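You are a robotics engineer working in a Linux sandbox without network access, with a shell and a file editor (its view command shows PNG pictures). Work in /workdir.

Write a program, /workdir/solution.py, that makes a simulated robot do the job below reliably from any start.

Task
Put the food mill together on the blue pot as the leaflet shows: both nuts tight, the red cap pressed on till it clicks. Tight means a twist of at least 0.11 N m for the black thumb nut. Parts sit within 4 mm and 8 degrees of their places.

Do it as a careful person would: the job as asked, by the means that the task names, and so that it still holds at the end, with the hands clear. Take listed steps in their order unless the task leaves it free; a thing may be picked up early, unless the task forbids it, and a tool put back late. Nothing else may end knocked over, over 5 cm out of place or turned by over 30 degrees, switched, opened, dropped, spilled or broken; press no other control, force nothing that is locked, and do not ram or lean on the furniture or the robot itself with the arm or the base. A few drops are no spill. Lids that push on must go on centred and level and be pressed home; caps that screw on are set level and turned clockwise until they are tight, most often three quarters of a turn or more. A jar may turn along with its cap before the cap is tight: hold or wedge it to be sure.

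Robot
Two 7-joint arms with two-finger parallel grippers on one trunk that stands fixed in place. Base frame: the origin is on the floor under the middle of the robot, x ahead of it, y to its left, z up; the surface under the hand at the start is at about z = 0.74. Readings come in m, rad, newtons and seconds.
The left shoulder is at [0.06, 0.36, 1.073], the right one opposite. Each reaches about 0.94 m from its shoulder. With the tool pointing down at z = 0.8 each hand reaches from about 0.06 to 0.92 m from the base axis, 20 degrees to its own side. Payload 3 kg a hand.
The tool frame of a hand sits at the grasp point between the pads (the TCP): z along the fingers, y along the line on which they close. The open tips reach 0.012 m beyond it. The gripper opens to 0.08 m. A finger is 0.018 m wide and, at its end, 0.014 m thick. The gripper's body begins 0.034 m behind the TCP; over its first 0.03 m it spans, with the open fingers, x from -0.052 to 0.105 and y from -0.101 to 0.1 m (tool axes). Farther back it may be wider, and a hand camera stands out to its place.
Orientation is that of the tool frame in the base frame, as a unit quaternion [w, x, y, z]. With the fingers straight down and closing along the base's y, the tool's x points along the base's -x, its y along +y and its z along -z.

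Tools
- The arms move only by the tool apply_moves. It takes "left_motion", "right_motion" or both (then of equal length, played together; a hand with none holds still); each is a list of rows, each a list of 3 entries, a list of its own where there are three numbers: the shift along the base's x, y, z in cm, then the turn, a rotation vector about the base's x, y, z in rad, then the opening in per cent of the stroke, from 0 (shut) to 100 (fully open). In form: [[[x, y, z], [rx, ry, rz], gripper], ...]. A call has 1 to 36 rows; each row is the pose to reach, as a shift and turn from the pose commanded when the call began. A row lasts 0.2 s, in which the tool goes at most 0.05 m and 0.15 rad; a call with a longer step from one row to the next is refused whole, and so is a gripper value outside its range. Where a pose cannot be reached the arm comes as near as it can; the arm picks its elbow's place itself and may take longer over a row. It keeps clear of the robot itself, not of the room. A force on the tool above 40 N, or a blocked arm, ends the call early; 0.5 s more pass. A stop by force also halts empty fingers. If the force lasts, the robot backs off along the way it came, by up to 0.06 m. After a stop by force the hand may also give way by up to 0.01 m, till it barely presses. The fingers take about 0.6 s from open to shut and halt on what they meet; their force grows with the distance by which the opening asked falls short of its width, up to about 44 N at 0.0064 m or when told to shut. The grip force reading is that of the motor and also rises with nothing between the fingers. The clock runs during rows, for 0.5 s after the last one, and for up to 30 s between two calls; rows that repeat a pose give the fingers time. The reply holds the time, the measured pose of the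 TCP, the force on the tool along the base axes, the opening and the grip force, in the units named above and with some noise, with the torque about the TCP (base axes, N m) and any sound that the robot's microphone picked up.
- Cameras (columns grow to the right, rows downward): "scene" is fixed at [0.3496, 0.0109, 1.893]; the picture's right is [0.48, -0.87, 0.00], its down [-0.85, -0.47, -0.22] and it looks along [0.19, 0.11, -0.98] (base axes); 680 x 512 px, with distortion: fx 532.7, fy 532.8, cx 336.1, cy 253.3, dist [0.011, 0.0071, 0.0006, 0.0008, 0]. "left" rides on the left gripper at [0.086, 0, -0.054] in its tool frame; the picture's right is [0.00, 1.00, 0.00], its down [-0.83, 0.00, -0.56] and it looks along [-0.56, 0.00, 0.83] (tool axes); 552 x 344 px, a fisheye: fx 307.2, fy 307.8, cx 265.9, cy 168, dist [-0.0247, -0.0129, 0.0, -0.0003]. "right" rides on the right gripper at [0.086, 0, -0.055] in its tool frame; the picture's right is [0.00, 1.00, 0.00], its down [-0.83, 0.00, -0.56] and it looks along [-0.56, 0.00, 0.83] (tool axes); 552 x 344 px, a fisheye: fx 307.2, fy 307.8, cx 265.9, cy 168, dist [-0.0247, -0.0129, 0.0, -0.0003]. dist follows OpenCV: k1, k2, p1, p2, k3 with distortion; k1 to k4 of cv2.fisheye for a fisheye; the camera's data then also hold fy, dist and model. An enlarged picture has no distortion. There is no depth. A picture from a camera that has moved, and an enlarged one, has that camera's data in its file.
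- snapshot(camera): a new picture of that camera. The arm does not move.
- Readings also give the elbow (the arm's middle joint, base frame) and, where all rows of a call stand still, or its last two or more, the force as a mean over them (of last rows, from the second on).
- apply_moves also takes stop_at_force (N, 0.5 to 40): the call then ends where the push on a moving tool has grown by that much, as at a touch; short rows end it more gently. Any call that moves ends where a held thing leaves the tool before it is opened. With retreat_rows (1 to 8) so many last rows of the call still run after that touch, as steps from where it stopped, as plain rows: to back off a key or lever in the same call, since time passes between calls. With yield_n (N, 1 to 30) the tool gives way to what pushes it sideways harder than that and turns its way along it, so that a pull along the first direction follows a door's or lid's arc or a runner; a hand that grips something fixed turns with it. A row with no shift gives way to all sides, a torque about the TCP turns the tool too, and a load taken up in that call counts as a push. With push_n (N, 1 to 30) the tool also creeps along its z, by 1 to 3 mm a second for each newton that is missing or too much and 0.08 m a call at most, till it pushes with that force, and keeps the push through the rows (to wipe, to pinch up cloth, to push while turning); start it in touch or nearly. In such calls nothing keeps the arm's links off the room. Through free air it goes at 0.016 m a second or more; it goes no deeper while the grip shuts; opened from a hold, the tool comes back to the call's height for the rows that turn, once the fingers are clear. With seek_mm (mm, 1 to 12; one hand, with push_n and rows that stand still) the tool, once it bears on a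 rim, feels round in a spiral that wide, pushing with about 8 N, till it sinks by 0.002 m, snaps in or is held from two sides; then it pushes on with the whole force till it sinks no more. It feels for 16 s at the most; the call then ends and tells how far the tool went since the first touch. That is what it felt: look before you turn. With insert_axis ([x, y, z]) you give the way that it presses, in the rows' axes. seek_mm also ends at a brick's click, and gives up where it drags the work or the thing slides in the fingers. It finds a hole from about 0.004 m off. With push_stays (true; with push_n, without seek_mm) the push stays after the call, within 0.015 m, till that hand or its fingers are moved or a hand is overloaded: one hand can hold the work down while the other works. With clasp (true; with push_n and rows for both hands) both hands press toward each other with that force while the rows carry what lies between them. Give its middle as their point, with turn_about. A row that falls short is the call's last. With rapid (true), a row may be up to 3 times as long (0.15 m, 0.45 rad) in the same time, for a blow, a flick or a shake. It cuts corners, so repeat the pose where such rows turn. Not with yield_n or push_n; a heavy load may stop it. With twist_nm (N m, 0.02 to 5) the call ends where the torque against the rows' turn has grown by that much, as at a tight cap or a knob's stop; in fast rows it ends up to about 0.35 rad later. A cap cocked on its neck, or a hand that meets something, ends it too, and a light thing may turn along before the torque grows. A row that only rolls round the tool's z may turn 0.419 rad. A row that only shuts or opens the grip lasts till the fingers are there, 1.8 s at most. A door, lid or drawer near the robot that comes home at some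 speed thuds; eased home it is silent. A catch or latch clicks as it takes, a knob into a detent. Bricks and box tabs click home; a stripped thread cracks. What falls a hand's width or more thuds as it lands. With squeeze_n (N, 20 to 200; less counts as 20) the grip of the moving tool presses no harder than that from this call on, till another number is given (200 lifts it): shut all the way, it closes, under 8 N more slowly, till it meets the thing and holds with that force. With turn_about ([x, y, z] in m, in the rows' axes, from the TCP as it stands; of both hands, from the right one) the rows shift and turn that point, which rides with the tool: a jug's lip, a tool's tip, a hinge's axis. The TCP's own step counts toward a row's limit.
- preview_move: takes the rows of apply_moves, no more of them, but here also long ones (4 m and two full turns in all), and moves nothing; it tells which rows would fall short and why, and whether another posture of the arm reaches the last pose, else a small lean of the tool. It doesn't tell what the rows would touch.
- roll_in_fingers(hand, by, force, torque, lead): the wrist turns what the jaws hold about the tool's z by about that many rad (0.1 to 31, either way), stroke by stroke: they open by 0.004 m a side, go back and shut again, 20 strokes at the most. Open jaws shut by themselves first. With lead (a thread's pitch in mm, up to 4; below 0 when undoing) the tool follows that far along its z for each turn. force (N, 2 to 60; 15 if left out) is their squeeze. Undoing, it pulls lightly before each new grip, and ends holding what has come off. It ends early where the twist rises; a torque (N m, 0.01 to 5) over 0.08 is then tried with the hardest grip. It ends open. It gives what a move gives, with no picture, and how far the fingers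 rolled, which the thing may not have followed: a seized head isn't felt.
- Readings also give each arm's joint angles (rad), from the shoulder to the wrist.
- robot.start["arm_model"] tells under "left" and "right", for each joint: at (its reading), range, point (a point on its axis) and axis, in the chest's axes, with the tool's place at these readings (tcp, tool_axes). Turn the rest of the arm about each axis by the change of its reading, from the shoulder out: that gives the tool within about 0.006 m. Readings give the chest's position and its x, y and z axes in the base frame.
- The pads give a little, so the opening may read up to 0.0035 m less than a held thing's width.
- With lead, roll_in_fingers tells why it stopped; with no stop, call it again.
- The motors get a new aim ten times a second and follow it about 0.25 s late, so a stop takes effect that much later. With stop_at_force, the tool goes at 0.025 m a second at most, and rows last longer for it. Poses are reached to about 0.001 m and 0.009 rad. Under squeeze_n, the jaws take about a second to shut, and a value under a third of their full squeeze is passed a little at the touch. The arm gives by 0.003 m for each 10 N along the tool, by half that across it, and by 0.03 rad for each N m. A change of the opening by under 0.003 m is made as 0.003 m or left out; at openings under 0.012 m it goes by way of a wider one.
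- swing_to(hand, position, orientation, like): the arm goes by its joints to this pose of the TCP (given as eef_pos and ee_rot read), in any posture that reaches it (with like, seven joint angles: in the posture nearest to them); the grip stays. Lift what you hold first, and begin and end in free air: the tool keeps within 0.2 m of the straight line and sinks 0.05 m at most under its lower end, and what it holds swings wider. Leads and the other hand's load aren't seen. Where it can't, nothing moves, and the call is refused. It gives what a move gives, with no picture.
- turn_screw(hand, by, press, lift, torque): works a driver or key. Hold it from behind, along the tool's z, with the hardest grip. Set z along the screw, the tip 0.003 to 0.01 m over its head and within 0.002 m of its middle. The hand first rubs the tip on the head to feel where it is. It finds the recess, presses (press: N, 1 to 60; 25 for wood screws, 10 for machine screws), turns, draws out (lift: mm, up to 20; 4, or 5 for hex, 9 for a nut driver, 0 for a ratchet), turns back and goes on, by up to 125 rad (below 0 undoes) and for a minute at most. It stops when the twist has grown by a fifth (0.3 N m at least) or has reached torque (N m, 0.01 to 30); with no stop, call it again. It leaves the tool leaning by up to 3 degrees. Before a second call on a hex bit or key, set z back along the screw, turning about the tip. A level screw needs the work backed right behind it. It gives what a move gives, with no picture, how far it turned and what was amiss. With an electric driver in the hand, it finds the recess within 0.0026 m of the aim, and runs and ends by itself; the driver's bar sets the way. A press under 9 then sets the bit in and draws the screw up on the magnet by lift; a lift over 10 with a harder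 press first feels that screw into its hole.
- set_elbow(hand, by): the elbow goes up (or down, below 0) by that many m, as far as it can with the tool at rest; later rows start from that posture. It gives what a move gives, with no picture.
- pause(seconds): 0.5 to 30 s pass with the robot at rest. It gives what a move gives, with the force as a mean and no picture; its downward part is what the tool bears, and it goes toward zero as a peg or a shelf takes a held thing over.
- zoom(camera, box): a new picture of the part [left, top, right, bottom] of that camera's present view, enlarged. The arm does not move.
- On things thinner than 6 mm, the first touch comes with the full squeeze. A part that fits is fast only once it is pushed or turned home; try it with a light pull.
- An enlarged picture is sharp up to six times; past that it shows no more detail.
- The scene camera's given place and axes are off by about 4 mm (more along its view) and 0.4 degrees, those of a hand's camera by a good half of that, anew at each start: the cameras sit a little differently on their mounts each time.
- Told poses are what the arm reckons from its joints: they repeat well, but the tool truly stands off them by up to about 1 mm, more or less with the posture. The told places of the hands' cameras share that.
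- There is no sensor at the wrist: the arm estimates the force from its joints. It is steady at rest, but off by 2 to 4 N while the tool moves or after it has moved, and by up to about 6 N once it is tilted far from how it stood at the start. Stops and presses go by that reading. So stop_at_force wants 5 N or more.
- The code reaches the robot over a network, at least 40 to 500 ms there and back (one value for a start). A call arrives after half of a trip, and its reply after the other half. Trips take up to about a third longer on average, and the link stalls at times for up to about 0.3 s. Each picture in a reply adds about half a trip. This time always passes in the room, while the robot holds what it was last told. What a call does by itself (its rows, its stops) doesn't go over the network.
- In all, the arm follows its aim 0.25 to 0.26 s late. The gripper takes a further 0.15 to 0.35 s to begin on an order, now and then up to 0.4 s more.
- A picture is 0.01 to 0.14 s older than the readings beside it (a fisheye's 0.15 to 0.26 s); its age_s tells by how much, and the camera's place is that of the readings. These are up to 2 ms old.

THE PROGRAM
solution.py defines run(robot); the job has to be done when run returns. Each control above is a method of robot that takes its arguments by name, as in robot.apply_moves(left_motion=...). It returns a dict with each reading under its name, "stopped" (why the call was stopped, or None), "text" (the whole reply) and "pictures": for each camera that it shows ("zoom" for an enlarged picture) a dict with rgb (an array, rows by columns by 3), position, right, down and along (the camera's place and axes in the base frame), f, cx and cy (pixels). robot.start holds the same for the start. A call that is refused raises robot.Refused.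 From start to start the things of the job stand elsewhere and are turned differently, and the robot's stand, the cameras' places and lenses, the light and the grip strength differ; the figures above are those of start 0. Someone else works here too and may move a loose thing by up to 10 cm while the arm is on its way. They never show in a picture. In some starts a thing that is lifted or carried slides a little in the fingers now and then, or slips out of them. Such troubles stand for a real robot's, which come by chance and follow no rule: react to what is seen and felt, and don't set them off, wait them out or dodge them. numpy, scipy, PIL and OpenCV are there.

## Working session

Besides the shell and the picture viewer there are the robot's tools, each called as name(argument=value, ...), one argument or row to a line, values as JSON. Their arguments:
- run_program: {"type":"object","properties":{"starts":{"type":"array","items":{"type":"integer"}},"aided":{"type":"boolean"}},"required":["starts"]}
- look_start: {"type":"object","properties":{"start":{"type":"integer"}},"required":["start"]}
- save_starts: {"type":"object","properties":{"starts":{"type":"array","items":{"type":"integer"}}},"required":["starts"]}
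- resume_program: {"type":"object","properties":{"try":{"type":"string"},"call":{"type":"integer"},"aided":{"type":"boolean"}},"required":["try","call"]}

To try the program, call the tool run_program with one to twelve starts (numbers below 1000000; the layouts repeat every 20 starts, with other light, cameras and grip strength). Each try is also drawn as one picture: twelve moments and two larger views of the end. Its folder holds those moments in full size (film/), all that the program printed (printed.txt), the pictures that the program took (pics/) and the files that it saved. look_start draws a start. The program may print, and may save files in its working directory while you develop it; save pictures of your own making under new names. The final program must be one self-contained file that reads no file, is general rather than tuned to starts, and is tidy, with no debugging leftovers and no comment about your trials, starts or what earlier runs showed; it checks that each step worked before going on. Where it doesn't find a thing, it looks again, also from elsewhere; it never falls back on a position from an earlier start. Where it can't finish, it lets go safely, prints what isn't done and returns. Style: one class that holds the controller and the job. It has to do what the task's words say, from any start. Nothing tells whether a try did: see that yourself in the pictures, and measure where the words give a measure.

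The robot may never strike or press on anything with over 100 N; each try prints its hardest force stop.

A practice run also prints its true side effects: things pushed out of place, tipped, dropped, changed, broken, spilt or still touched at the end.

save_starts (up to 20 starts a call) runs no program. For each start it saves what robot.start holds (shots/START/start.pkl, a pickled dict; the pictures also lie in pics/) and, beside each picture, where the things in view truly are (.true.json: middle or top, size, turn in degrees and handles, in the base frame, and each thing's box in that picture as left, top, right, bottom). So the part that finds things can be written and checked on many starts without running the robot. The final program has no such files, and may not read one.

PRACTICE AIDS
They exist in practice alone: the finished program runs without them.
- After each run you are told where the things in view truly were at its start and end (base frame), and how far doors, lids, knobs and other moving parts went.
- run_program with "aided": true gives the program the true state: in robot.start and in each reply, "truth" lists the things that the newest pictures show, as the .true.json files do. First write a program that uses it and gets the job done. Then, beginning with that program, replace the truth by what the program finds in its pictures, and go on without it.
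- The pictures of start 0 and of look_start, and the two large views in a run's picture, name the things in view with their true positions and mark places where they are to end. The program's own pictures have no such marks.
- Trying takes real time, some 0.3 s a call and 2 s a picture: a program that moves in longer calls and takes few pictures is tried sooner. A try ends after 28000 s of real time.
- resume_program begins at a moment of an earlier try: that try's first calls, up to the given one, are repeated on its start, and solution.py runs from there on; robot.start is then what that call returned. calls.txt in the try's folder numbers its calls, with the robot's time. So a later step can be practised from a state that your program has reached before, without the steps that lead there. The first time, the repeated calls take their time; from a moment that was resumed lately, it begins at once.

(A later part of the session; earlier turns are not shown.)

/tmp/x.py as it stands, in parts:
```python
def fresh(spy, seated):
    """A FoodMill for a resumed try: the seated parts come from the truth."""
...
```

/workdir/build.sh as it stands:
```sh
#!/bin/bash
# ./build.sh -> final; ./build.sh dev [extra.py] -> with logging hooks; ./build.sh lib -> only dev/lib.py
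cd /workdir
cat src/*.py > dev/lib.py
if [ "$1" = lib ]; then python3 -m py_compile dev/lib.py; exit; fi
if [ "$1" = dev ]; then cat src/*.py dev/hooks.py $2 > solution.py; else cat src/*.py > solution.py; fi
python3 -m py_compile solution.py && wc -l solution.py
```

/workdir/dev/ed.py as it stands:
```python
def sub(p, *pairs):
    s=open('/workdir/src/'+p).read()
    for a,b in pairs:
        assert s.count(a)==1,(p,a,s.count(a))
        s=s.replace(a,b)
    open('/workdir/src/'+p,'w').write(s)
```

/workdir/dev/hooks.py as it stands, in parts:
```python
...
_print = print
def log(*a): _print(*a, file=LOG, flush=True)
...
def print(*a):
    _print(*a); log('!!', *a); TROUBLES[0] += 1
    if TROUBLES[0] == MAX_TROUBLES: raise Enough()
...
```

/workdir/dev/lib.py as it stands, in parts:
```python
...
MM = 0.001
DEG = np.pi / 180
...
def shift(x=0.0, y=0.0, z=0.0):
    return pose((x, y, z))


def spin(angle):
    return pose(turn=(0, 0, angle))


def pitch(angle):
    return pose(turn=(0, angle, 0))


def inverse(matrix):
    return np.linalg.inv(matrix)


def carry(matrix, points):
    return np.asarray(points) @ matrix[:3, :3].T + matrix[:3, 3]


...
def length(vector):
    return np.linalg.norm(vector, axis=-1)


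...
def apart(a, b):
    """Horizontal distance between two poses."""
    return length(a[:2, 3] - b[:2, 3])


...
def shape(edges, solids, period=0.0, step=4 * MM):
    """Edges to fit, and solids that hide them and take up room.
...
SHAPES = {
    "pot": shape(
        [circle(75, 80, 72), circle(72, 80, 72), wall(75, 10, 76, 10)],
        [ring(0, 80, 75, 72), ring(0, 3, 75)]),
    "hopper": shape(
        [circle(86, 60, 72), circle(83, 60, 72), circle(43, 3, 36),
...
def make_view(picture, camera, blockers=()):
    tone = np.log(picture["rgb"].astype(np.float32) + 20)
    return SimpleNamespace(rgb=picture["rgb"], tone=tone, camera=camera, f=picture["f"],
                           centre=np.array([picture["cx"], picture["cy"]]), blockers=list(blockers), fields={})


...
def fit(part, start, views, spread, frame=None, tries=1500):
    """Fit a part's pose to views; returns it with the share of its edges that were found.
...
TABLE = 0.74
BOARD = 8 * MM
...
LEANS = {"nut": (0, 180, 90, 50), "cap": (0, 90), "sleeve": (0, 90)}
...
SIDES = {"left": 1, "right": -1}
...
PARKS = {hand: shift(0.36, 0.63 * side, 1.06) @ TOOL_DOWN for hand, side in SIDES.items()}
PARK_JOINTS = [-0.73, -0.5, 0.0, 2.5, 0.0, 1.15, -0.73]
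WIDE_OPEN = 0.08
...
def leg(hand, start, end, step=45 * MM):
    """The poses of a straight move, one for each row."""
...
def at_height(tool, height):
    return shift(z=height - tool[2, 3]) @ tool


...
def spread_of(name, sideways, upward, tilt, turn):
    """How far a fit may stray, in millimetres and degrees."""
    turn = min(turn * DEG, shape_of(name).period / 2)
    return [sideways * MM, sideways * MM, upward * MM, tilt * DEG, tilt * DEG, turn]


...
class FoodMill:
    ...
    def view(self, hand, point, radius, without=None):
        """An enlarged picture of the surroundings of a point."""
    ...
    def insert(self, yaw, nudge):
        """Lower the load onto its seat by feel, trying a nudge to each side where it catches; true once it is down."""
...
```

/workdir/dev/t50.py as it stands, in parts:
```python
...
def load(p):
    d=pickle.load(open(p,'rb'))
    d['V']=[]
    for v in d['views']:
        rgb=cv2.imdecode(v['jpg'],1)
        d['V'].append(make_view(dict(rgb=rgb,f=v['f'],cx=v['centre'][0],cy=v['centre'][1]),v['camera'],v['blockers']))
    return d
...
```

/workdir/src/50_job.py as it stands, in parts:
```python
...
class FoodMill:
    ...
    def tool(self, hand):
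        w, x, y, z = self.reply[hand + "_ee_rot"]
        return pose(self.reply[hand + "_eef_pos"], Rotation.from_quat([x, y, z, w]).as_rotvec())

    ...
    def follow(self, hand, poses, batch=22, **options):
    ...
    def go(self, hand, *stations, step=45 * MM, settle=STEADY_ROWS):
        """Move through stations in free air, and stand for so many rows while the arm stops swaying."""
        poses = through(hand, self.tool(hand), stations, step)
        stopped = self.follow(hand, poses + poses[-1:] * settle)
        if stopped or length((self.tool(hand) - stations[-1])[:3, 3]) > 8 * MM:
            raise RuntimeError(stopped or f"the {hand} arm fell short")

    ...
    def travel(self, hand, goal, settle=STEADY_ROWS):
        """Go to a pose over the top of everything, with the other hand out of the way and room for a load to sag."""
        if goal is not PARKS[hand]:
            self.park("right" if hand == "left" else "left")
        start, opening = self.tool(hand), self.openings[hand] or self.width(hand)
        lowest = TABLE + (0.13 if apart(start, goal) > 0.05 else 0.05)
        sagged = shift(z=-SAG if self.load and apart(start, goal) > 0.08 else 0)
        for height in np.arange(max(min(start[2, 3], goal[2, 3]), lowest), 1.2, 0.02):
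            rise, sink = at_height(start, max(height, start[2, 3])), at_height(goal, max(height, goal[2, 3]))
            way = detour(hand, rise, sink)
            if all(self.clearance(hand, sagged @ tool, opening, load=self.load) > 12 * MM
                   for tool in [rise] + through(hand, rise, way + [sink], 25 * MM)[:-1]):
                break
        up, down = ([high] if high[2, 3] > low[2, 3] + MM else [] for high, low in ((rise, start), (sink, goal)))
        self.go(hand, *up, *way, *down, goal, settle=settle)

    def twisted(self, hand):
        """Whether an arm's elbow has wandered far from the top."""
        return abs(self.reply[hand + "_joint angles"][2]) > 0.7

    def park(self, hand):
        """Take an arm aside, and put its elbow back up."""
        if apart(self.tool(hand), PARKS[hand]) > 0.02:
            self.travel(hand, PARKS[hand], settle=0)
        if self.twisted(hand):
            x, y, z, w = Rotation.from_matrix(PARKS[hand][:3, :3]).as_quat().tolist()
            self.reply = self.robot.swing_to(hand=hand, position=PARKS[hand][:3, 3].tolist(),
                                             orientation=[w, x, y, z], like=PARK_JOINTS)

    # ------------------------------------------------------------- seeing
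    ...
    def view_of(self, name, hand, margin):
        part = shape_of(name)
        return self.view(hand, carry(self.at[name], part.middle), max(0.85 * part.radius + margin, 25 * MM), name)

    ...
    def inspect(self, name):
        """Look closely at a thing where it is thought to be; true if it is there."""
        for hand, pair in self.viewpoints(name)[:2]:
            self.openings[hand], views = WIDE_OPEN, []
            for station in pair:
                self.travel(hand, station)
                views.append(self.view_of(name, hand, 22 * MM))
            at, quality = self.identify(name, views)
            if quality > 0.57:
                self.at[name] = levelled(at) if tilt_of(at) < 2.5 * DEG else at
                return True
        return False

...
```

```bash
cd /workdir && cat src/40_arms.py src/45_steps.py; cat dev/hooks.py; cat dev/t63.py; cat dev/stress5.py; cat dev/fresh.py; cat dev/lg.sh
```

```text
# -------------------------------------------------------------------- arms

SIDES = {"left": 1, "right": -1}
SHOULDERS = {hand: np.array([0.06, 0.36 * side, 1.073]) for hand, side in SIDES.items()}
PARKS = {hand: shift(0.36, 0.63 * side, 1.06) @ TOOL_DOWN for hand, side in SIDES.items()}
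PARK_JOINTS = [-0.73, -0.5, 0.0, 2.5, 0.0, 1.15, -0.73]
WIDE_OPEN = 0.08
ROLL_RANGE = 140 * DEG


def azimuth(hand, point):
    return np.arctan2(*(point[:2] - SHOULDERS[hand][:2])[::-1])


def easy_yaw(hand, point):
    """The tool's yaw in the middle of the wrist's range."""
    return azimuth(hand, point) - SIDES[hand] * 45 * DEG


def tool_angles(hand, tool):
    """The tool's lean, and its yaw counted the way that the wrist can turn."""
    lean, yaw = swing_and_yaw(tool @ TOOL_DOWN)
    middle = easy_yaw(hand, tool[:3, 3])
    return lean, middle + wrap(yaw - middle)


def wrist_of(hand, tool):
    flange = tool[:3, 3] - 0.207 * tool[:3, 2]
    inward = SHOULDERS[hand] - flange
    inward -= tool[:3, 2] * (inward @ tool[:3, 2])
    return flange + 0.088 * inward / length(inward)


def stretch_of(hand, tool):
    return length(wrist_of(hand, tool) - SHOULDERS[hand])


def strain(hand, tool):
    """How awkward a pose is for an arm; infinite where the arm can't take it."""
    lean, yaw = tool_angles(hand, tool)
    roll = abs(yaw - easy_yaw(hand, tool[:3, 3])) / ROLL_RANGE
    stretch, (ahead, aside, _) = stretch_of(hand, tool), wrist_of(hand, tool)
    across_body = tool[1, 3] * SIDES[hand] < -0.3 or (aside * SIDES[hand] < 0 and ahead < 0.25)
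    if not 0.2 < stretch < 0.705 or roll > 1 or length(lean) > 50 * DEG or across_body:
        return np.inf
    return roll ** 2 / 2 + (length(lean) / (35 * DEG)) ** 2 + max(0, stretch - 0.67) / 0.04


def leg(hand, start, end, step=45 * MM):
    """The poses of a straight move, one for each row."""
    (lean0, yaw0), (lean1, yaw1) = tool_angles(hand, start), tool_angles(hand, end)
    way, turn = (end - start)[:3, 3], np.hypot(yaw1 - yaw0, length(lean1 - lean0))
    count = int(np.ceil(max(length(way) / step, turn / 0.13, 1)))
    return [pose(start[:3, 3] + part * way, lean0 + part * (lean1 - lean0))
            @ spin(yaw0 + part * (yaw1 - yaw0)) @ TOOL_DOWN for part in np.arange(1, count + 1) / count]


def detour(hand, start, end):
    """A station farther out, where a straight move would fold the arm up too tightly."""
    nearest = min(leg(hand, start, end), key=lambda tool: stretch_of(hand, tool))
    lack = min(0.25, stretch_of(hand, start), stretch_of(hand, end)) - stretch_of(hand, nearest)
    return [shift(x=2 * lack) @ nearest] if lack > 0.02 else []


def through(hand, start, stations, step=45 * MM):
    """The poses of straight moves through stations."""
    poses = [start]
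    for station in stations:
        poses += leg(hand, poses[-1], station, step)
    return poses[1:]


def at_height(tool, height):
    return shift(z=height - tool[2, 3]) @ tool


# ------------------------------------------------------------- the leaflet

def step(base, seat, entry, grip, width, drop=0.0, guide=None):
    """One step of the leaflet, in millimetres.

    The part's foot goes to seat on its base, centred on the guide if it has one,
    and first meets it entry higher up. It is gripped at the height grip, where it
    is so wide, and is let go drop over its seat.
    """
    return SimpleNamespace(base=base, guide=guide, seat=shift(*np.array(seat) * MM), entry=entry * MM,
                           grip=grip * MM, width=width * MM, drop=drop * MM)


STEPS = {
    "hopper": step("pot", (0, 0, 60), 20, 51.6, 4.0),
    "disc": step("hopper", (0, 0, 3), 12, 22.5, 17.3, drop=2.5),
    "paddle": step("hopper", (0, 0, 8), 13, 57, 9.2, guide="disc"),
    "sleeve": step("paddle", (0, 0, 24), 62, 27, 19.2, drop=3.5),
    "bar": step("hopper", (0, 0, 60), 25, 13.7, 21.7, guide="paddle"),
    "nut 1": step("bar", (98.1, 0, 8), 13, 15, 23.0, drop=7, guide="stud 1"),
    "nut 2": step("bar", (-98.1, 0, 8), 13, 15, 23.0, drop=7, guide="stud 2"),
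    "crank": step("paddle", (0, 0, 62), 24, 15, 19.2),
    "cap": step("paddle", (0, 0, 74), 12, 15, 19.2, drop=4),
}
STEADY_ROWS = 6
LOOK_GAP = 15 * MM
LOOK_ASIDE = 35 * MM
PICK_GAP = 45 * MM
SAG = 25 * MM
FINGER_PLAY = 16 * MM
OFF_GROOVE = 2.5 * MM
FINGER_TIP = 12 * MM
POT_PLAY = 38 * MM
NUT_TORQUE = 0.2
CAP_FORCES = (14, 22, 30)
NUDGES = np.array([(0, 0), (0.4, 0), (1.1, 0), (0.5, 0.9), (0.5, -0.9), (-1, 0), (-0.5, 0.9), (-0.5, -0.9)])


def kind_of(name):
    return name.split()[0]


def shape_of(name):
    return SHAPES[kind_of(name)]


def spread_of(name, sideways, upward, tilt, turn):
    """How far a fit may stray, in millimetres and degrees."""
    turn = min(turn * DEG, shape_of(name).period / 2)
    return [sideways * MM, sideways * MM, upward * MM, tilt * DEG, tilt * DEG, turn]


def ways_to_hold(name, at):
    """Tool poses in a part's frame, each with its pitch from the part's axis and a cost.

    Round parts are held beside the groove in the pads, in which they can wedge.
    In a tight spot, the bar may be taken by its end, the crank by its knob and a small part by its top.
    A disc that lies askew in the hopper may be taken with the hand upright; it squares up in the pads.
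    """
    part, spec = shape_of(name), STEPS[name]
    if name == "hopper":
        rim = shift(0, 80 * MM, spec.grip) @ pose(turn=(-33 * DEG, 0, 0))
        return [(spin(turn) @ rim @ spin(flip) @ TOOL_DOWN, 0.0, 0.0)
                for turn in np.arange(24) * 15 * DEG for flip in (0, np.pi)]
    lean = at[:3, :3].T @ swing_and_yaw(at)[0]
    level = np.arctan2(lean[1], lean[0]) - np.pi / 2
    turns = level + np.arange(0, 360, 180 if 35 * DEG <= tilt_of(at) < 170 * DEG else 15) * DEG
    if tilt_of(at) < 35 * DEG:
        pitches = np.outer([0, 12, 22, 28, 35, 50, 65], (-1, 1)).ravel()[1:]
        middle = min(spec.grip, part.height - 6 * MM)
        offset = shift(-OFF_GROOVE * (part.period < np.pi or name == "paddle"), 0, middle - spec.grip)
    else:
        pitches = np.arange(-177, 181, 3)
        middle, offset = min(spec.grip, part.middle[2] + MM), shift(z=-4 * MM)
    places = {"bar": [(slide, 0, (0, np.pi)) for slide in range(-100, 101, 25)],
              "crank": [(0, 0, (0, np.pi)), (56, 22, turns)]}.get(name, [(0, 0, turns)])
    if kind_of(name) in TINTS and tilt_of(at) < 35 * DEG:
        places += [(0, 5, turns)]
    ways = [(shift(slide * MM, 0, middle + rise * MM) @ spin(turn) @ TOOL_DOWN @ pitch(angle) @ offset,
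             angle, abs(slide) / 15 + rise / 2)
            for slide, rise, headings in places for turn in headings for angle in pitches * DEG]
    if name == "disc" and at[2, 3] > TABLE + 40 * MM and tilt_of(at) < 35 * DEG:
        upright = [inverse(at) @ levelled(at @ shift(z=middle)) @ spin(turn) @ TOOL_DOWN @ offset for turn in turns]
        ways += [(grasp, np.arcsin(grasp[2, 0]), 1 + 20 * abs(grasp[2, 1]))
                 for grasp in upright if abs(grasp[2, 1]) < 10 * DEG]
    return ways


def handicap(name, grasp):
    """What it costs to fit a part that hangs off its middle, or hides its own seat from the camera."""
    facing = np.arctan2(grasp[1, 0], grasp[0, 0])
    if name == "paddle":
        return min(abs(wrap(facing - 150 * DEG, np.pi)) / (25 * DEG), 1.0)
    off_middle = name in ("bar", "crank") and abs(grasp[0, 3]) > 10 * MM
    return np.inf if off_middle or (name == "crank" and abs(facing) < np.pi / 2) else 0.0


def slip_searches(name):
    """Ever wider searches for a part in the fingers, each as a spread in the pads' axes and a number of tries.

    A part slides along the pads or swings between them; the crank hangs by its hub and mostly droops.
    """
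    turn = 15 if kind_of(name) == "nut" else 4
    rows = [(1, 1, 0.5, 0.5, turn, 1500), (7, 7, 0.5, 0.5, turn, 3500), (7, 7, 2, 14, turn, 9000),
            (20, 20, 6, 28, 25, 30000)]
    if name == "crank":
        rows = [(1, 1, 0.5, 4, 4, 2500), (1, 7, 0.5, 4, 4, 3500), (2, 5, 1, 14, 4, 9000), (4, 7, 1, 28, 4, 15000)]
    return [([across * MM, MM, along * MM, rock * DEG, swing * DEG, min(turn * DEG, shape_of(name).period / 2)], tries)
            for across, along, rock, swing, turn, tries in rows]


def release_tilt(name, grasp, angle):
    """The tilt at which to let go of a part held at a pitch, and its cost.

    The part is to fall upright; on the way there it may be put down on its side, or just as it lay.
    The higher it is held, the farther the hand can lean.
    """
    leans = np.array((-30, 48) if grasp[2, 3] > 30 * MM else (-22, 38)) * DEG
    options = [(0.0, np.inf)]
    for stance in np.array((0, -90, 90, -180, 180)) * DEG:
        tilt = np.clip(stance, *(leans - angle))
        if abs(tilt - stance) < 34 * DEG:
            options.append((tilt, (abs(tilt - stance) + 0.6 * abs(stance)) / (2 * DEG)))
    return min(options, key=lambda option: option[1])


# ======================= DEV HOOKS =======================
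import pickle, time, os, traceback
np.set_printoptions(precision=1, suppress=True, linewidth=200)
LOG = open('log.txt', 'w')
_print = print
def log(*a): _print(*a, file=LOG, flush=True)
TROUBLES = [0]; MAX_TROUBLES = 25
class Enough(BaseException): pass
def print(*a):
    _print(*a); log('!!', *a); TROUBLES[0] += 1
    if TROUBLES[0] == MAX_TROUBLES: raise Enough()
class Spy:
    def __init__(s, r): s.r = r; s.n = 0; s.truth = r.start.get('truth', []); s.start = r.start; s.Refused = r.Refused; s.t = 0
    def __getattr__(s, k):
        f = getattr(s.r, k)
        def g(**kw):
            r = f(**kw); s.n += 1; s.t = r.get('t', s.t)
            if r.get('truth'): s.truth = r['truth']
            extra = [x for x in r['text'].split('\n') if not x.startswith(('left_', 'right_', 'chest', 't:', 'left joints', 'right joints', 'stops so', 'stopped in'))]
            if k not in ('zoom', 'snapshot'):
                h = s.h = kw.get('hand') or ('left' if 'left_motion' in kw else 'right' if 'right_motion' in kw else vars(s).get('h', 'left'))
                o = {a: b for a, b in kw.items() if 'motion' not in a}
                if r.get('stopped'): extra.append('STOP ' + str(r['stopped'])[:80])
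                if r.get('heard'): extra.append('HEARD ' + repr(r['heard']))
                if o or extra or VERBOSE: log(f'    #{s.n} t={s.t} {h[0]}', np.array(r[h + '_eef_pos']) * 1000, 'w', r[h + '_gripper_width'], 'F', r[h + '_ft_force'], 'M', r[h + '_ft_torque'], o or '', ' | '.join(extra)[:300])
            return r
        return g
VERBOSE = False
_fit = fit; NF = [0]; CUR = {}
def overlay(part, at, view):
    im = view.rgb.copy(); im = (im * min(3.0, max(1.0, 110 / max(np.median(im), 1)))).clip(0, 255).astype(np.uint8); vis = visible(part, at, view)
    if vis.sum() < 1: return im
    px, n = project(part.edges[vis], at[None], view); off, c = nearest_edges(view, px[0], n[0], 2.5)
    for p, nn, o, cc in zip(px[0], n[0], off, c):
        t = nn[::-1] * [1, -1] * 2.0
        cv2.line(im, tuple(((p - t) * 16).astype(int)), tuple(((p + t) * 16).astype(int)), (0, 255, 0) if abs(o) < 1.3 and cc > 0.03 else (255, 0, 255), 1, cv2.LINE_AA, 4)
    return im[::-1, ::-1]
def fit(part, start, views, spread, frame=None, tries=1500):
    t0 = time.process_time(); at, q = _fit(part, start, views, spread, frame, tries); NF[0] += 1
    k = ([k for k, v in SHAPES.items() if v is part] + ['fingers'])[0]; spy = CUR['spy']
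    tr = [t for t in spy.truth if t['name'].split()[-1] == k and 'centre' in t]; e = ''
    if tr:
        mid = carry(at, part.middle); t = min(tr, key=lambda t: length(mid - t['centre']))
        e = f"err {(mid - t['centre']) * 1000} T.tilt {t['tilt']} T.yaw {t['yaw']}"
    log(f'  fit{NF[0]} #{spy.n} {k} q={q:.2f} at', at[:3, 3] * 1000, 'moved', (at - start)[:3, 3] * 1000, f'tilt {tilt_of(at) / DEG:.1f} yaw {yaw_of(at) / DEG:.1f}', e, f'{time.process_time() - t0:.1f}s')
    pickle.dump(dict(kind=k, start=start, spread=spread, frame=frame, tries=tries, at=at, q=q, truth=tr, views=[dict(jpg=cv2.imencode('.jpg', v.rgb, [1, 95])[1], camera=v.camera, f=v.f, centre=v.centre, blockers=v.blockers) for v in views]), open(f'fit{NF[0]:03d}_{k}.pkl', 'wb'))
    ims = [overlay(part, at, v) for v in views]; H = max(i.shape[0] for i in ims)
    cv2.imwrite(f'fit{NF[0]:03d}_{k}.jpg', np.hstack([np.pad(i, ((0, H - i.shape[0]), (0, 0), (0, 0))) for i in ims])[..., ::-1])
    return at, q
_table_map = table_map; NS = [0]
def table_map(shots, low, high):
    NS[0] += 1
    pickle.dump([(dict(p, rgb=cv2.imencode('.jpg', p['rgb'], [1, 97])[1]), c) for p, c in shots], open(f'shots{NS[0]:02d}.pkl', 'wb'))
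    return _table_map(shots, low, high)
def traced(name):
    f = getattr(FoodMill, name)
    def g(self, *a, **k):
        log(f'{name} #{self.robot.n} t={self.robot.t} cpu={time.process_time():.0f}', *[x for x in a if isinstance(x, (str, float))], *(['J', [self.reply[h + '_joint angles'][:3] for h in SIDES]] if name in ('install', 'line_up') else []))
        if name in ('install', 'tighten', 'press_cap', 'line_up', 'insert'):
            pickle.dump({k: v for k, v in vars(self).items() if k not in ('robot', 'reply') and not callable(v)}, open(f'state_{self.robot.n + CUR.get("n0", 0)}_{name}.pkl', 'wb'))
        if name == 'drag_to_middle': log('   ecc drag', self.eccentricity(a[1]) * 1000)
        r = f(self, *a, **k)
        if name == 'line_up' and self.load.name in ('paddle', 'bar'): log('   ecc', self.eccentricity(self.at['paddle']) * 1000 if self.load.name == 'bar' else (self.at['disc'] - self.at['hopper'])[:2, 3] * 1000)
        if name == 'centre_paddle': log('   ecc after', self.eccentricity(self.at['paddle']) * 1000)
        if name == 'survey': log('   ', {k: (v[:3, 3] * 1000).round().tolist() for k, v in self.at.items()}, len(self.free_spots))
        if name.startswith('plan') and r: log('   ->', r[0], 'pitch/yaw at pick', np.degrees(tool_angles(r[0], self.at[a[0]] @ r[1])[0]), round(np.degrees(tool_angles(r[0], self.at[a[0]] @ r[1])[1])), 'goal', round(np.degrees(r[2])) if np.isscalar(r[2]) else (r[2][:3, 3] * 1000, round(tilt_of(r[2]) / DEG)))
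        return r
    setattr(FoodMill, name, g)
for _n in ('survey', 'install', 'pick', 'line_up', 'insert', 'set_down', 'plan_fitting', 'plan_transfer', 'tighten', 'press_cap', 'release', 'centre_paddle', 'drag_to_middle', 'find_mill', 'recover', 'make_room'):
    if hasattr(FoodMill, _n): traced(_n)
def run(robot):
    spy = CUR['spy'] = Spy(robot); t0 = time.time()
    try:
        dev_main(spy)
    except Enough: pass
    except Exception:
        TROUBLES[0] = 99; log(traceback.format_exc()); print(traceback.format_exc()[-200:])
    TROUBLES[0] = 99; print(f'end t={spy.t} calls={spy.n} cpu={time.process_time():.0f} real={time.time() - t0:.0f}')
def resumed(spy, path):
    m = FoodMill.__new__(FoodMill); m.robot, m.reply = spy, spy.start; vars(m).update(pickle.load(open(path, 'rb'))); vars(m).setdefault('tried', {h: [] for h in SIDES}); vars(m).setdefault('pot_slid', np.zeros(2))
    CUR['n0'] = int(os.path.basename(path).split('_')[1]); m.reply = spy.pause(seconds=0.5); return m
def dev_main(spy): FoodMill(spy).assemble()
import sys,glob,time,pickle,random; sys.path.insert(0,'/workdir/dev')
from lib import *
np.set_printoptions(precision=1, suppress=True, linewidth=170)
def views_of(d):
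    return [make_view(dict(rgb=cv2.imdecode(v['jpg'],1),f=v['f'],cx=v['centre'][0],cy=v['centre'][1]),v['camera'],v['blockers']) for v in d['views']]
cases=[]
for f in sorted(glob.glob('/workdir/runs/0[2-5]*/fit*_nut.pkl')+glob.glob('/workdir/runs/0[2-5]*/fit*_cap.pkl')+glob.glob('/workdir/runs/0[2-5]*/fit*_sleeve.pkl')):
    d=pickle.load(open(f,'rb'))
    if len(d['views'])!=2 or d['tries']!=3000 or abs(d['spread'][2]-5*MM)>1e-6 or d['start'][2,3]>0.78 or not d['truth']: continue
    mid=carry(d['start'],SHAPES[d['kind']].middle); t=min(d['truth'],key=lambda t:length(mid-t['centre']))
    if length((mid-t['centre'])[:2])<0.012: cases.append((f,d['kind'],t))
odd=[c for c in cases if c[2]['tilt']>20 and not (c[1]=='sleeve' and c[2]['tilt']>170)]; up=[c for c in cases if c not in odd]; random.seed(1); random.shuffle(up)
print(len(odd),len(up))
k=int(sys.argv[1])
for f,kind,t in (odd+[c for c in up if c[1]=='nut'][:30]+[c for c in up if c[1]=='cap'][:20]+[c for c in up if c[1]=='sleeve'][:6])[k::2]:
    d=pickle.load(open(f,'rb')); m=FoodMill.__new__(FoodMill); m.seated=[]; m.at={kind:d['start']}; t0=time.time()
    at,q=m.identify(kind,views_of(d)); e=(carry(at,SHAPES[kind].middle)-t['centre'])*1000
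    print(f[14:],f"q {q:.2f} first {d['q']:.2f} tilt {tilt_of(at)/DEG:.0f}/{t['tilt']}",e,round(time.time()-t0,1),'BAD' if abs(tilt_of(at)/DEG-t['tilt'])>8 or length(e)>2.5 else '',flush=True)
# toss small parts and the crank over the table; the program has to find and right them
MAX_TROUBLES = 60
def true_of(spy, kind):
    T = {}
    for cam in ('left', 'right', 'scene'):
        for t in spy.snapshot(camera=cam)['truth']:
            if t['name'].endswith(kind) and 'centre' in t: T[tuple(t['centre'])] = t
    return [(list(c), t['tilt']) for c, t in T.items()]
def toss(m, spy, name, rng):
    m.locate(name)
    G = [g for g in m.grasps(name, 36 * DEG)]
    if not G: raise RuntimeError('no grasp to toss')
    cost, hand, grasp, angle = min(G, key=lambda g: g[0] - 4 * abs(g[3]) + rng.uniform(0, 1))
    m.pick(name, hand, grasp); load = m.load
    for _ in range(300):
        p = np.array([rng.uniform(0.42, 0.72), rng.uniform(-0.3, 0.12), TABLE + rng.uniform(0.12, 0.17)])
        if min(length(p[:2] - m.at[o][:2, 3]) for o in ('pot', 'hopper')) < 0.19: continue
        tool = pose(p, (0, 0, rng.uniform(-3, 3))) @ TOOL_DOWN @ pitch(-np.sign(angle or 1) * rng.uniform(15, 45) * DEG)
        a = rng.uniform(0, 7); end = shift(0.12 * np.cos(a), 0.12 * np.sin(a)) @ tool; start = shift(-0.06 * np.cos(a), -0.06 * np.sin(a)) @ tool
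        if all(m.has_room(hand, t, load) for t in (start, tool, end)) and abs(tool_angles(hand, start)[1] - tool_angles(hand, end)[1]) < 0.1: break
    else: raise RuntimeError('no place to toss')
    m.travel(hand, start); m.load = None; m.at[name] = load.origin
    rows = [[((shift(*(end - start)[:3, 3] * k / 6) @ start - start)[:3, 3] * 100).tolist(), [0, 0, 0], 50] for k in range(1, 7)]
    m.reply = spy.apply_moves(**{hand + '_motion': rows}); m.set_opening(hand, WIDE_OPEN); m.reply = spy.pause(seconds=2)
def right(m, name):
    for attempt in range(3):
        try:
            if attempt: m.free_hands()
            for k in range(6):
                for hand in filter(m.twisted, SIDES): m.park(hand)
                m.locate(name)
                others = [n for n in m.at if kind_of(n) == kind_of(name)]
                if tilt_of(m.at[name]) < 20 * DEG and len(others) > 1 and k == 0:
                    name = [n for n in others if n != name][0]; m.locate(name)
                if tilt_of(m.at[name]) < 20 * DEG and m.grasps(name, 25 * DEG): return k
                plan = m.plan_transfer(name)
                if not plan: raise RuntimeError('no hand can take the ' + name)
                m.pick(name, *plan[:2]); m.set_down(plan[2])
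        except (RuntimeError, m.robot.Refused) as e: print(name, e)
    return None
def dev_main(spy):
    m = FoodMill(spy)
    seed = int(abs(spy.start['right_eef_pos'][0] * 1e4 + spy.start['left_eef_pos'][1] * 1e5 + spy.start['pictures']['left']['cx'] * 100)); rng = np.random.default_rng(seed)
    m.persist('pot'); lost = set()
    for name in NAMES:
        if kind_of(name) in lost: continue
        try: toss(m, spy, name, rng)
        except (RuntimeError, spy.Refused) as e: _print('toss', name, e); log('TOSS', name, e); m.free_hands(); continue
        before = true_of(spy, kind_of(name)); log('DROP', name, before); t0 = spy.t
        k = right(m, name); after = true_of(spy, kind_of(name))
        ok = k is not None and all(t < 20 or (name == 'sleeve' and t > 160) for c, t in after)
        _print('OK ' if ok else 'BAD', name, [t for c, t in before], 'transfers', k, round(spy.t - t0), '' if ok else after); log('RESULT', ok, name, before, k, after)
        if not ok: lost.add(kind_of(name))
    m.withdraw()
NAMES = ('crank', 'nut 1', 'cap', 'sleeve', 'nut 1', 'crank', 'cap')
def fresh(spy, seated):
    """A FoodMill for a resumed try: the seated parts come from the truth."""
    pics, truth = {}, {}
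    for cam in ('left', 'right', 'scene'):
        r = spy.snapshot(camera=cam); pics[cam] = r['pictures'][cam]
        for t in r['truth']: truth[(t['name'], round(t['centre'][0], 2), round(t['centre'][1], 2))] = t
    spy.start = dict(spy.pause(seconds=0.5), pictures=pics)
    m = FoodMill(spy); m.seated = list(seated); T = list(truth.values())
    for name in seated:
        t = max((t for t in T if t['name'].endswith(kind_of(name))), key=lambda t: t['centre'][2])
        m.at[name] = pose((*t['centre'][:2], t['foot_top_z'][0]), (0, 0, t['yaw'] * DEG))
        if name == 'crank': m.at[name] = m.at[name] @ shift(-0.029)
    if 'bar' in seated:
        if 'nut 1' in seated and apart(m.at['bar'] @ STEPS['nut 1'].seat, m.at['nut 1']) > 0.02: m.at['bar'] = m.at['bar'] @ spin(np.pi)
        m.note_studs()
    for h in SIDES: m.set_opening(h, WIDE_OPEN)
    return m
#!/bin/bash
# lg.sh run pattern before after
grep -n -B${3:-8} -A${4:-8} -m${5:-1} -E "$2" /workdir/runs/$1/log.txt | sed -E "s/\{'stop_at_force': ([0-9]+)\}/sf\1/; s/ T\.tilt/ Tt/; s/ T\.yaw/ Ty/; s/ [0-9.]+s$//; s/ +/ /g" | cut -c1-${W:-250}
```

```bash
cd /workdir && nproc && cat > dev/t64.py <<'EOF'
import sys,glob,time,pickle,random; sys.path.insert(0,'/workdir/dev')
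from lib import *
def views_of(d):
    return [make_view(dict(rgb=cv2.imdecode(v['jpg'],1),f=v['f'],cx=v['centre'][0],cy=v['centre'][1]),v['camera'],v['blockers']) for v in d['views']]
def colours(kind, at, view):
    part = SHAPES[kind]
    points = carry(inverse(view.camera), carry(at, part.middle))
    middle, size = points[:2] / points[2] * view.f + view.centre, 10 * MM / points[2] * view.f
    rows, columns = np.indices(view.rgb.shape[:2])[:, ::4, ::4]
    radius, col = np.hypot(columns - middle[0], rows - middle[1]) / size, view.rgb[::4, ::4]
    if not (radius < 0.8).any(): return None
    return np.percentile(col[radius<0.8],[25,50,75],axis=0)+1., np.median(col[radius>1.7],0)+1.
cases=[]
for f in sorted(glob.glob('/workdir/runs/0[3-5]*/fit*_nut.pkl')+glob.glob('/workdir/runs/0[3-5]*/fit*_cap.pkl')+glob.glob('/workdir/runs/0[3-5]*/fit*_sleeve.pkl')):
    d=pickle.load(open(f,'rb'))
    if len(d['views'])!=2 or d['tries']!=3000 or abs(d['spread'][2]-5*MM)>1e-6 or d['start'][2,3]>0.78: continue
    aided = 'T.tilt' in open(f.rsplit('/',1)[0]+'/log.txt').read()
    if not aided: continue
    mid=carry(d['start'],SHAPES[d['kind']].middle)
    t=min(d['truth'],key=lambda t:length(mid-t['centre'])) if d['truth'] else None
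    if t is not None and length((mid-t['centre'])[:2])>0.02: t=None
    cases.append((f,d['kind'],t))
odd=[c for c in cases if c[2] is None or c[2]['tilt']>20]; up=[c for c in cases if c not in odd]; random.seed(1); random.shuffle(up)
print(len(odd),sum(c[2] is None for c in odd),len(up),flush=True)
k,n=int(sys.argv[1]),int(sys.argv[2]); out=[]
if n==0: sys.exit()
false=[c for c in odd if c[2] is None]; random.shuffle(false); odd=[c for c in odd if c[2] is not None]
for f,kind,t in (odd+false[:90]+[c for c in up if c[1]=='nut'][:50]+[c for c in up if c[1]=='cap'][:16]+[c for c in up if c[1]=='sleeve'][:16])[k::n]:
    d=pickle.load(open(f,'rb')); views=views_of(d); part=SHAPES[kind]; start=d['start']
    H=[('first',*fit(part,start,views,spread_of(kind,4,5,3,15),start@shift(*part.middle),3000))]
    middle = shift(*carry(start, part.middle)[:2], TABLE + BOARD / 2 + 11 * MM)
    for lean in LEANS[kind]:
        lying = 0 < lean < 180
        if lying and max(h[2] for h in H) > 0.85: break
        for heading in np.arange(8 if lying else 1) * 45 * DEG:
            centre = middle @ spin(heading) @ pitch(lean * DEG)
            H.append((lean,*fit(part, centre @ shift(*-part.middle), views, spread_of(kind, 9, 9, 26 if lying else 8, 15), centre, 6000)))
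    out.append(dict(f=f,kind=kind,t=t,H=[(l,at,q,[colours(kind,at,v) for v in views]) for l,at,q in H]))
pickle.dump(out,open(f'/tmp/t64_{k}.pkl','wb'))
EOF
./build.sh lib; python3 dev/t64.py 0 0
```

```text
2
376 320 232
```

```bash
cd /workdir && W=230 dev/lg.sh 053_start170 'fell short' 22 12; echo ------; W=230 dev/lg.sh 053_start167 'fell short' 16 8
```

```text
261- {'pot': [602.0, 101.0, 739.0], 'leaflet': [798.0, 134.0, 740.0], 'hopper': [584.0, 418.0, 748.0], 'bar': [418.0, 392.0, 748.0], 'crank': [508.0, -122.0, 754.0], 'disc': [600.0, -284.0, 748.0], 'cap': [424.0, -212.0, 744.0], '
262- #573 t=1088.9 l [ 360. 629.7 1060.2] w 0.0799 F [-0.3, 1.4, 0.7] M [-0.26, -0.02, 0.1] {'hand': 'left', 'position': [0.36, 0.63, 1.06], 'orientation': [0.0, 0.0, 1.0, 0.0], 'like': [-0.73, -0.5, 0.0, 2.5, 0.0, 1.15, -0.73]} 
263- fit213 #577 cap q=0.32 at [ 425.4 -212.9 748.9] moved [ 1.4 -0.9 4.9] tilt 2.5 yaw 0.0 err [-0. -1.9 -0.1] Tt 87 Ty 60.0
264- fit214 #577 cap q=0.35 at [ 426.2 -210.4 751.9] moved [2.2 1.6 5.9] tilt 10.9 yaw -0.0 err [-0. -0.5 2.8] Tt 87 Ty 60.0
265- fit215 #577 cap q=0.50 at [ 419.7 -208. 759.3] moved [4.7 4. 4.3] tilt 102.2 yaw -29.8 err [ 2.5 -1. -0.6] Tt 87 Ty 60.0
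266- fit216 #577 cap q=0.30 at [ 420.9 -217.8 758.4] moved [3.3 0.6 3.4] tilt 87.3 yaw 51.9 err [1.5 0.3 0.8] Tt 87 Ty 60.0
267- fit217 #577 cap q=0.35 at [ 420.6 -219.9 760. ] moved [-3.4 1.1 5. ] tilt 72.5 yaw 66.7 err [-0.4 -1.3 4.7] Tt 87 Ty 60.0
268- fit218 #577 cap q=0.77 at [ 432.7 -215.4 757.2] moved [2.3 3. 2.2] tilt 87.0 yaw 147.8 err [ 0.1 0.3 -0.3] Tt 87 Ty 60.0
269- fit219 #577 cap q=0.51 at [ 432.9 -214.4 755.8] moved [-0.1 -2.4 0.8] tilt 77.4 yaw 157.2 err [ 0. 0.4 -0.2] Tt 87 Ty 60.0
270- fit220 #577 cap q=0.30 at [ 430.8 -206.2 755.7] moved [ 0.4 -0.6 0.7] tilt 73.5 yaw -132.6 err [-0. -1.6 0.3] Tt 87 Ty 60.0
271- fit221 #577 cap q=0.30 at [ 427.1 -207.3 764.6] moved [ 3.1 -4.3 9.6] tilt 108.4 yaw -122.0 err [-1.8 -3.9 3.8] Tt 87 Ty 60.0
272- fit222 #577 cap q=0.64 at [ 419.9 -207.6 758.3] moved [ 2.3 -2. 3.3] tilt 93.7 yaw -30.9 err [ 2.6 -1.3 -0.3] Tt 87 Ty 60.0
273-plan_transfer #577 t=1095.9 cpu=294 cap
274- -> left pitch/yaw at pick [-23.8 -38.2 0. ] -212 goal (array([460. , 180. , 743.4]), 20)
275-pick #577 t=1095.9 cpu=299 cap left
276- fit223 #581 cap q=0.74 at [ 432.7 -215.9 757.4] moved [ 0. -0.5 0.2] tilt 87.1 yaw 148.1 err [ 0. -0.2 -0.1] Tt 87 Ty 60.0
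277- #583 t=1121.6 l [ 420.9 -208.7 762.7] w 0.0351 F [-0.8, 2.2, 3.3] M [-0.18, 0.32, 0.23] sf8 STOP stopped in row 11 (left hand): the force on the tool changed by as much as was a
278-set_down #585 t=1124.8 cpu=299
279- #588 t=1140.5 l [460.9 179.5 778.6] w 0.0186 F [0.2, 0.3, 1.9] M [0.13, 0.1, 0.17] sf9 
280- #589 t=1146.0 l [460.5 179.9 757.9] w 0.0186 F [-0.9, 0.8, 1.5] M [-0.16, 0.14, 0.23] sf6 STOP stopped in row 24 (left hand): the force on the tool changed by as much as was a
281-release #589 t=1146.0 cpu=300
282- #592 t=1151.2 l [416.4 339. 933.1] w 0.0556 F [-0.7, 0.8, 0.2] M [-0.1, 0.03, 0.0] left hand out of reach, approached as far as the arm can: row 6 (row 6: joint 6, 7 at its end (1 is at the shoulder); short by 0.012 m and 0.0
283:!! cap the left arm fell short
284- #593 t=1152.0 l [413.9 348.2 934.8] w 0.0556 F [-0.7, 1.3, 1.0] M [-0.07, -0.08, 0.02] left hand out of reach, approached as far as the arm can: row 1 (row 1: joint 6, 7 at its end (1 is at the shoulder); short by 0.031 m and
285-!! cap the left arm fell short
286- #594 t=1152.8 l [412.7 353.7 936. ] w 0.0556 F [0.0, 1.0, 0.7] M [-0.08, 0.01, 0.03] left hand out of reach, approached as far as the arm can: row 1 (row 1: joint 6, 7 at its end (1 is at the shoulder); short by 0.04 m and 0.
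287-!! cap the left arm fell short
288-RESULT False cap [([0.425, -0.211, 0.758], 87)] None [([0.463, 0.178, 0.749], 0)]
289- #598 t=1154.6 l [418.4 333.5 928.9] w 0.0797 F [-0.6, 2.2, 0.5] M [-0.26, 0.04, 0.09] left hand out of reach, approached as far as the arm can: row 1 (row 1: joint 6, 7 at its end (1 is at the shoulder); short by 0.022 m and 
290-TOSS sleeve the left arm fell short
291- #599 t=1155.6 l [419.9 312.8 923. ] w 0.0797 F [0.3, 2.0, 0.3] M [-0.22, 0.16, 0.12] left hand out of reach, approached as far as the arm can: row 1 (row 1: joint 6, 7 at its end (1 is at the shoulder); short by 0.021 m and 0
292-TOSS nut 1 the left arm fell short
293- #600 t=1156.4 l [417.2 323. 925.4] w 0.0797 F [0.0, 1.4, 0.7] M [-0.15, 0.08, 0.07] left hand out of reach, approached as far as the arm can: row 1 (row 1: joint 6, 7 at its end (1 is at the shoulder); short by 0.033 m and 0.
294-!! taking the hands away: the left arm fell short
295-!! end t=1156.4 calls=600 cpu=300 real=2015
------
239-set_down #357 t=856.3 cpu=218
240- #359 t=867.6 r [ 339.5 -100.7 781. ] w 0.0187 F [0.7, -1.0, -1.5] M [-0.04, 0.22, 0.03] sf9 
241- #360 t=871.7 r [ 339.8 -101. 768.1] w 0.0187 F [0.2, 1.3, -1.2] M [-0.32, 0.09, 0.06] sf6 STOP stopped in row 16 (right hand): the force on the tool changed by as much as was 
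242-release #360 t=871.7 cpu=218
243- fit186 #367 cap q=0.24 at [340. -94. 751.3] moved [-0.4 5.6 -2. ] tilt 31.7 yaw -90.2 err [-0.2 -3.7 2. ] Tt 180 Ty 25.0
244- fit187 #367 cap q=0.96 at [340. -95.5 751.2] moved [-0.4 9.2 5.2] tilt 0.1 yaw 0.0 err [-0. -0.5 3.2] Tt 180 Ty 25.0
245-plan_transfer #367 t=889.5 cpu=219 cap
246- -> right pitch/yaw at pick [-36.8 -20.3 0. ] 119 goal (array([ 340. , -100. , 755.4]), 116)
247-pick #367 t=889.5 cpu=248 cap right
248- fit188 #369 cap q=0.97 at [339.7 -95.6 766. ] moved [-0.3 -0.2 0. ] tilt 177.3 yaw 53.6 err [ 0.1 -0.4 0. ] Tt 180 Ty 25.0
249- #371 t=930.0 r [336.7 -88.7 764.3] w 0.0356 F [1.4, -1.6, -1.0] M [0.03, 0.24, 0.02] sf8 STOP stopped in row 11 (right hand): the force on the tool changed by as much as was 
250-set_down #373 t=933.7 cpu=249
251- #375 t=944.8 r [343.5 -96.3 781.3] w 0.0192 F [-1.2, 0.3, -0.2] M [-0.07, -0.11, -0.07] sf9 
252- #376 t=948.3 r [343.4 -96.3 769.6] w 0.0192 F [-0.3, -1.9, 0.7] M [0.07, -0.03, 0.03] sf6 STOP stopped in row 13 (right hand): the force on the tool changed by as much as was 
253-release #376 t=948.3 cpu=249
254- #379 t=954.5 r [ 426.3 -270.5 926.9] w 0.0554 F [-1.9, 0.9, -1.2] M [-0.11, -0.16, -0.17] right hand out of reach, approached as far as the arm can: row 8 (row 8: joint 6, 7 at its end (1 is at the shoulder); short by 0.044 m
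255:!! cap the right arm fell short
256- #380 t=956.4 r [ 395. -211.9 907.9] w 0.0801 F [-0.3, 1.2, 0.2] M [-0.21, 0.06, 0.01] right hand out of reach, approached as far as the arm can: row 2 (row 2: joint 6, 7 at its end (1 is at the shoulder); short by 0.01 m and 
257-!! cap the right arm fell short
258- #381 t=957.7 r [ 393.9 -223. 910.7] w 0.0801 F [-0.6, -0.7, 1.4] M [-0.01, 0.08, -0.09] right hand out of reach, approached as far as the arm can: row 1 (row 1: joint 6, 7 at its end (1 is at the shoulder); short by 0.034 m a
259-!! cap the right arm fell short
260-RESULT False cap [([0.669, -0.309, 0.75], 88)] None [([0.345, -0.102, 0.758], 88)]
261- #385 t=960.4 r [ 388.1 -216.9 904.2] w 0.0801 F [1.3, 0.6, -0.6] M [-0.09, 0.15, -0.04] right hand out of reach, approached as far as the arm can: row 1 (row 1: joint 6, 7 at its end (1 is at the shoulder); short by 0.018 m a
262-TOSS sleeve the right arm fell short
263- #386 t=961.5 r [ 388.8 -213.6 903.8] w 0.0801 F [0.0, -0.4, -0.3] M [0.03, 0.03, -0.03] right hand out of reach, approached as far as the arm can: row 1 (row 1: joint 6, 7 at its end (1 is at the shoulder); short by 0.04 m an
```

```bash
cd /workdir && (python3 dev/t64.py 0 2 > /tmp/t64_0.log 2>&1 &) ; (python3 dev/t64.py 1 2 > /tmp/t64_1.log 2>&1 &); W=420 dev/lg.sh 053_start165 'other arm' 6 8; echo; grep -l "fell short" runs/0[3-4]*/printed.txt | wc -l; grep -c "fell short" runs/0[3-4]*/printed.txt | grep -v ':0'; grep -h -o "out of reach.*" runs/0[2-5]*/log.txt | sed -E 's/[0-9.]+//g' | cut -c1-150 | sort | uniq -c | sort -rn | head
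```

```text
222- fit188 #269 cap q=0.35 at [ 342.9 -265. 750.8] moved [ 2.5 15.3 -4.2] tilt 114.1 yaw 169.2 err [ 98. -155.7 737.1] Tt 87 Ty -13.0
223- fit189 #269 cap q=0.51 at [ 340. -265.5 757.6] moved [-3. 8.5 2.6] tilt 114.9 yaw 177.0 err [ 94.8 -158.1 743.8] Tt 87 Ty -13.0
224- fit190 #269 cap q=0.28 at [ 339.8 -261.2 749.7] moved [-0.6 6.4 -5.3] tilt 108.1 yaw -165.4 err [ 94.7 -157. 736.9] Tt 87 Ty -13.0
225- fit191 #269 cap q=0.56 at [ 339. -271.7 748.6] moved [ 5. -6.7 -6.4] tilt 83.2 yaw -90.1 err [ 102. -173.6 739.6] Tt 87 Ty -13.0
226- fit192 #269 cap q=0.36 at [ 328.9 -262. 747.3] moved [ 1.2 5.7 -7.7] tilt 65.3 yaw -22.6 err [ 99.7 -157.2 741. ] Tt 87 Ty -13.0
227- #271 t=565.8 r [ 360.7 -630.1 1060.5] w 0.0799 F [-2.5, 0.0, 0.1] M [-0.05, -0.23, -0.05] {'hand': 'right', 'position': [0.36, -0.63, 1.06], 'orientation': [0.0, 0.0, 1.0, 0.0], 'like': [-0.73, -0.5, 0.0, 2.5, 0.0, 1.15, -0.73]} 
228: #275 t=575.0 l [ 333.5 -273.7 870. ] w 0.0799 F [0.3, 1.3, 0.4] M [-0.18, -0.18, 0.08] left hand out of reach, approached as far as the arm can: row 3 (row 3: the arm would meet the other arm; short by 0.035 m and 0.0 rad)
229-!! cap the left arm fell short
230- #277 t=585.2 l [ 360.5 629.9 1060.6] w 0.0799 F [1.1, 0.0, 0.6] M [-0.13, 0.09, 0.2] {'hand': 'left', 'position': [0.36, 0.63, 1.06], 'orientation': [0.0, 0.0, 1.0, 0.0], 'like': [-0.73, -0.5, 0.0, 2.5, 0.0, 1.15, -0.73]} 
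231- fit193 #282 cap q=0.05 at [788.3 46.4 743.4] moved [-0.1 3.9 -4.8] tilt 0.2 yaw 0.0 err [551.3 153.4 742.4] Tt 87 Ty -13.0
232- fit194 #282 cap q=0.05 at [791.9 46.8 737.5] moved [ 3.5 4.3 -8.5] tilt 7.0 yaw -0.0 err [555.9 154.3 736.4] Tt 87 Ty -13.0
233- fit195 #282 cap q=0.07 at [785.8 49.5 746.6] moved [ 6.5 7. -8.4] tilt 64.5 yaw -2.1 err [557. 156.1 740.5] Tt 87 Ty -13.0
234- fit196 #282 cap q=0.12 at [789.9 35.5 751. ] moved [ 7.9 -0.6 -4. ] tilt 115.5 yaw 71.7 err [556.1 150. 737.2] Tt 87 Ty -13.0
235- fit197 #282 cap q=0.11 at [797.6 42.6 742.5] moved [ 9.2 9.1 -12.5] tilt 67.8 yaw 107.0 err [557.6 157.4 735.9] Tt 87 Ty -13.0
236- fit198 #282 cap q=0.11 at [797.8 41.5 742.4] moved [ 3.1 5.4 -12.6] tilt 65.0 yaw 118.9 err [557.5 155.9 736.2] Tt 87 Ty -13.0

1
runs/040_start176/printed.txt:4
     16 out of reach, approached as far as the arm can: row  (row : joint ,  at its end ( is at the shoulder); short by  m and  rad)
      4 out of reach, approached as far as the arm can: row  (row : the arm would meet the robot's body; short by  m and  rad)
      3 out of reach, approached as far as the arm can: row  (row : the arm would meet the other arm; short by  m and  rad)
      1 out of reach, approached as far as the arm can: row  (row : the arm can't take that pose from this posture; short by  m and  rad)
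```

```bash
cd /workdir && cat dev/ed.py && python3 - <<'EOF'
import sys; sys.path.insert(0,'dev')
from ed import sub
sub('50_job.py',
('''        self.go(hand, *up, *way, *down, goal, settle=settle)
''','''        try:
            self.go(hand, *up, *way, *down, goal, settle=settle)
        except RuntimeError:
            if "out of reach" in self.reply["text"]:
                self.swing_aside(hand)
            raise

    def swing_aside(self, hand):
        """Lift a hand and park it by the arm's joints; that frees a wrist at its end and puts the elbow back up."""
        self.follow(hand, leg(hand, self.tool(hand), at_height(self.tool(hand), PARKS[hand][2, 3])))
        x, y, z, w = Rotation.from_matrix(PARKS[hand][:3, :3]).as_quat().tolist()
        self.reply = self.robot.swing_to(hand=hand, position=PARKS[hand][:3, 3].tolist(),
                                         orientation=[w, x, y, z], like=PARK_JOINTS)
'''),
('''        """Take an arm aside, and put its elbow back up."""
        if apart(self.tool(hand), PARKS[hand]) > 0.02:
            self.travel(hand, PARKS[hand], settle=0)
        if self.twisted(hand):
            x, y, z, w = Rotation.from_matrix(PARKS[hand][:3, :3]).as_quat().tolist()
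            self.reply = self.robot.swing_to(hand=hand, position=PARKS[hand][:3, 3].tolist(),
                                             orientation=[w, x, y, z], like=PARK_JOINTS)
''','''        """Take an arm aside, and put its elbow back up."""
        if apart(self.tool(hand), PARKS[hand]) > 0.02:
            self.travel(hand, PARKS[hand], settle=0)
        if self.twisted(hand):
            self.swing_aside(hand)
'''),
('''            self.openings[hand], views = WIDE_OPEN, []
            for station in pair:
                self.travel(hand, station)
                views.append(self.view_of(name, hand, 22 * MM))
            at, quality''','''            self.openings[hand], views = WIDE_OPEN, []
            try:
                for station in pair:
                    self.travel(hand, station)
                    views.append(self.view_of(name, hand, 22 * MM))
            except RuntimeError as trouble:
                print(f"on the way to the {name}: {trouble}")
                continue
            at, quality'''))
EOF
cat dev/fresh.py - > /tmp/x.py <<'EOF'
def dev_main(spy):
    global VERBOSE
    VERBOSE = True
    m = fresh(spy, ['pot'])
    log([m.reply[h + '_joint angles'] for h in SIDES])
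    for h in SIDES:
        for k in range(2):
            try: m.park(h)
            except (RuntimeError, spy.Refused) as e: print(h, e)
            _print(h, m.tool(h)[:3, 3], m.reply[h + '_joint angles'])
EOF
./build.sh dev /tmp/x.py; sed -n '588,594p' runs/053_start170/calls.txt | cut -c1-200
```

```text
def sub(p, *pairs):
    s=open('/workdir/src/'+p).read()
    for a,b in pairs:
        assert s.count(a)==1,(p,a,s.count(a))
        s=s.replace(a,b)
    open('/workdir/src/'+p,'w').write(s)
1721 solution.py
588 1140.5 s apply_moves
589 1146.0 s apply_moves
590 1147.2 s apply_moves
591 1148.6 s apply_moves
592 1151.2 s apply_moves
593 1152.0 s apply_moves
594 1152.8 s apply_moves
```

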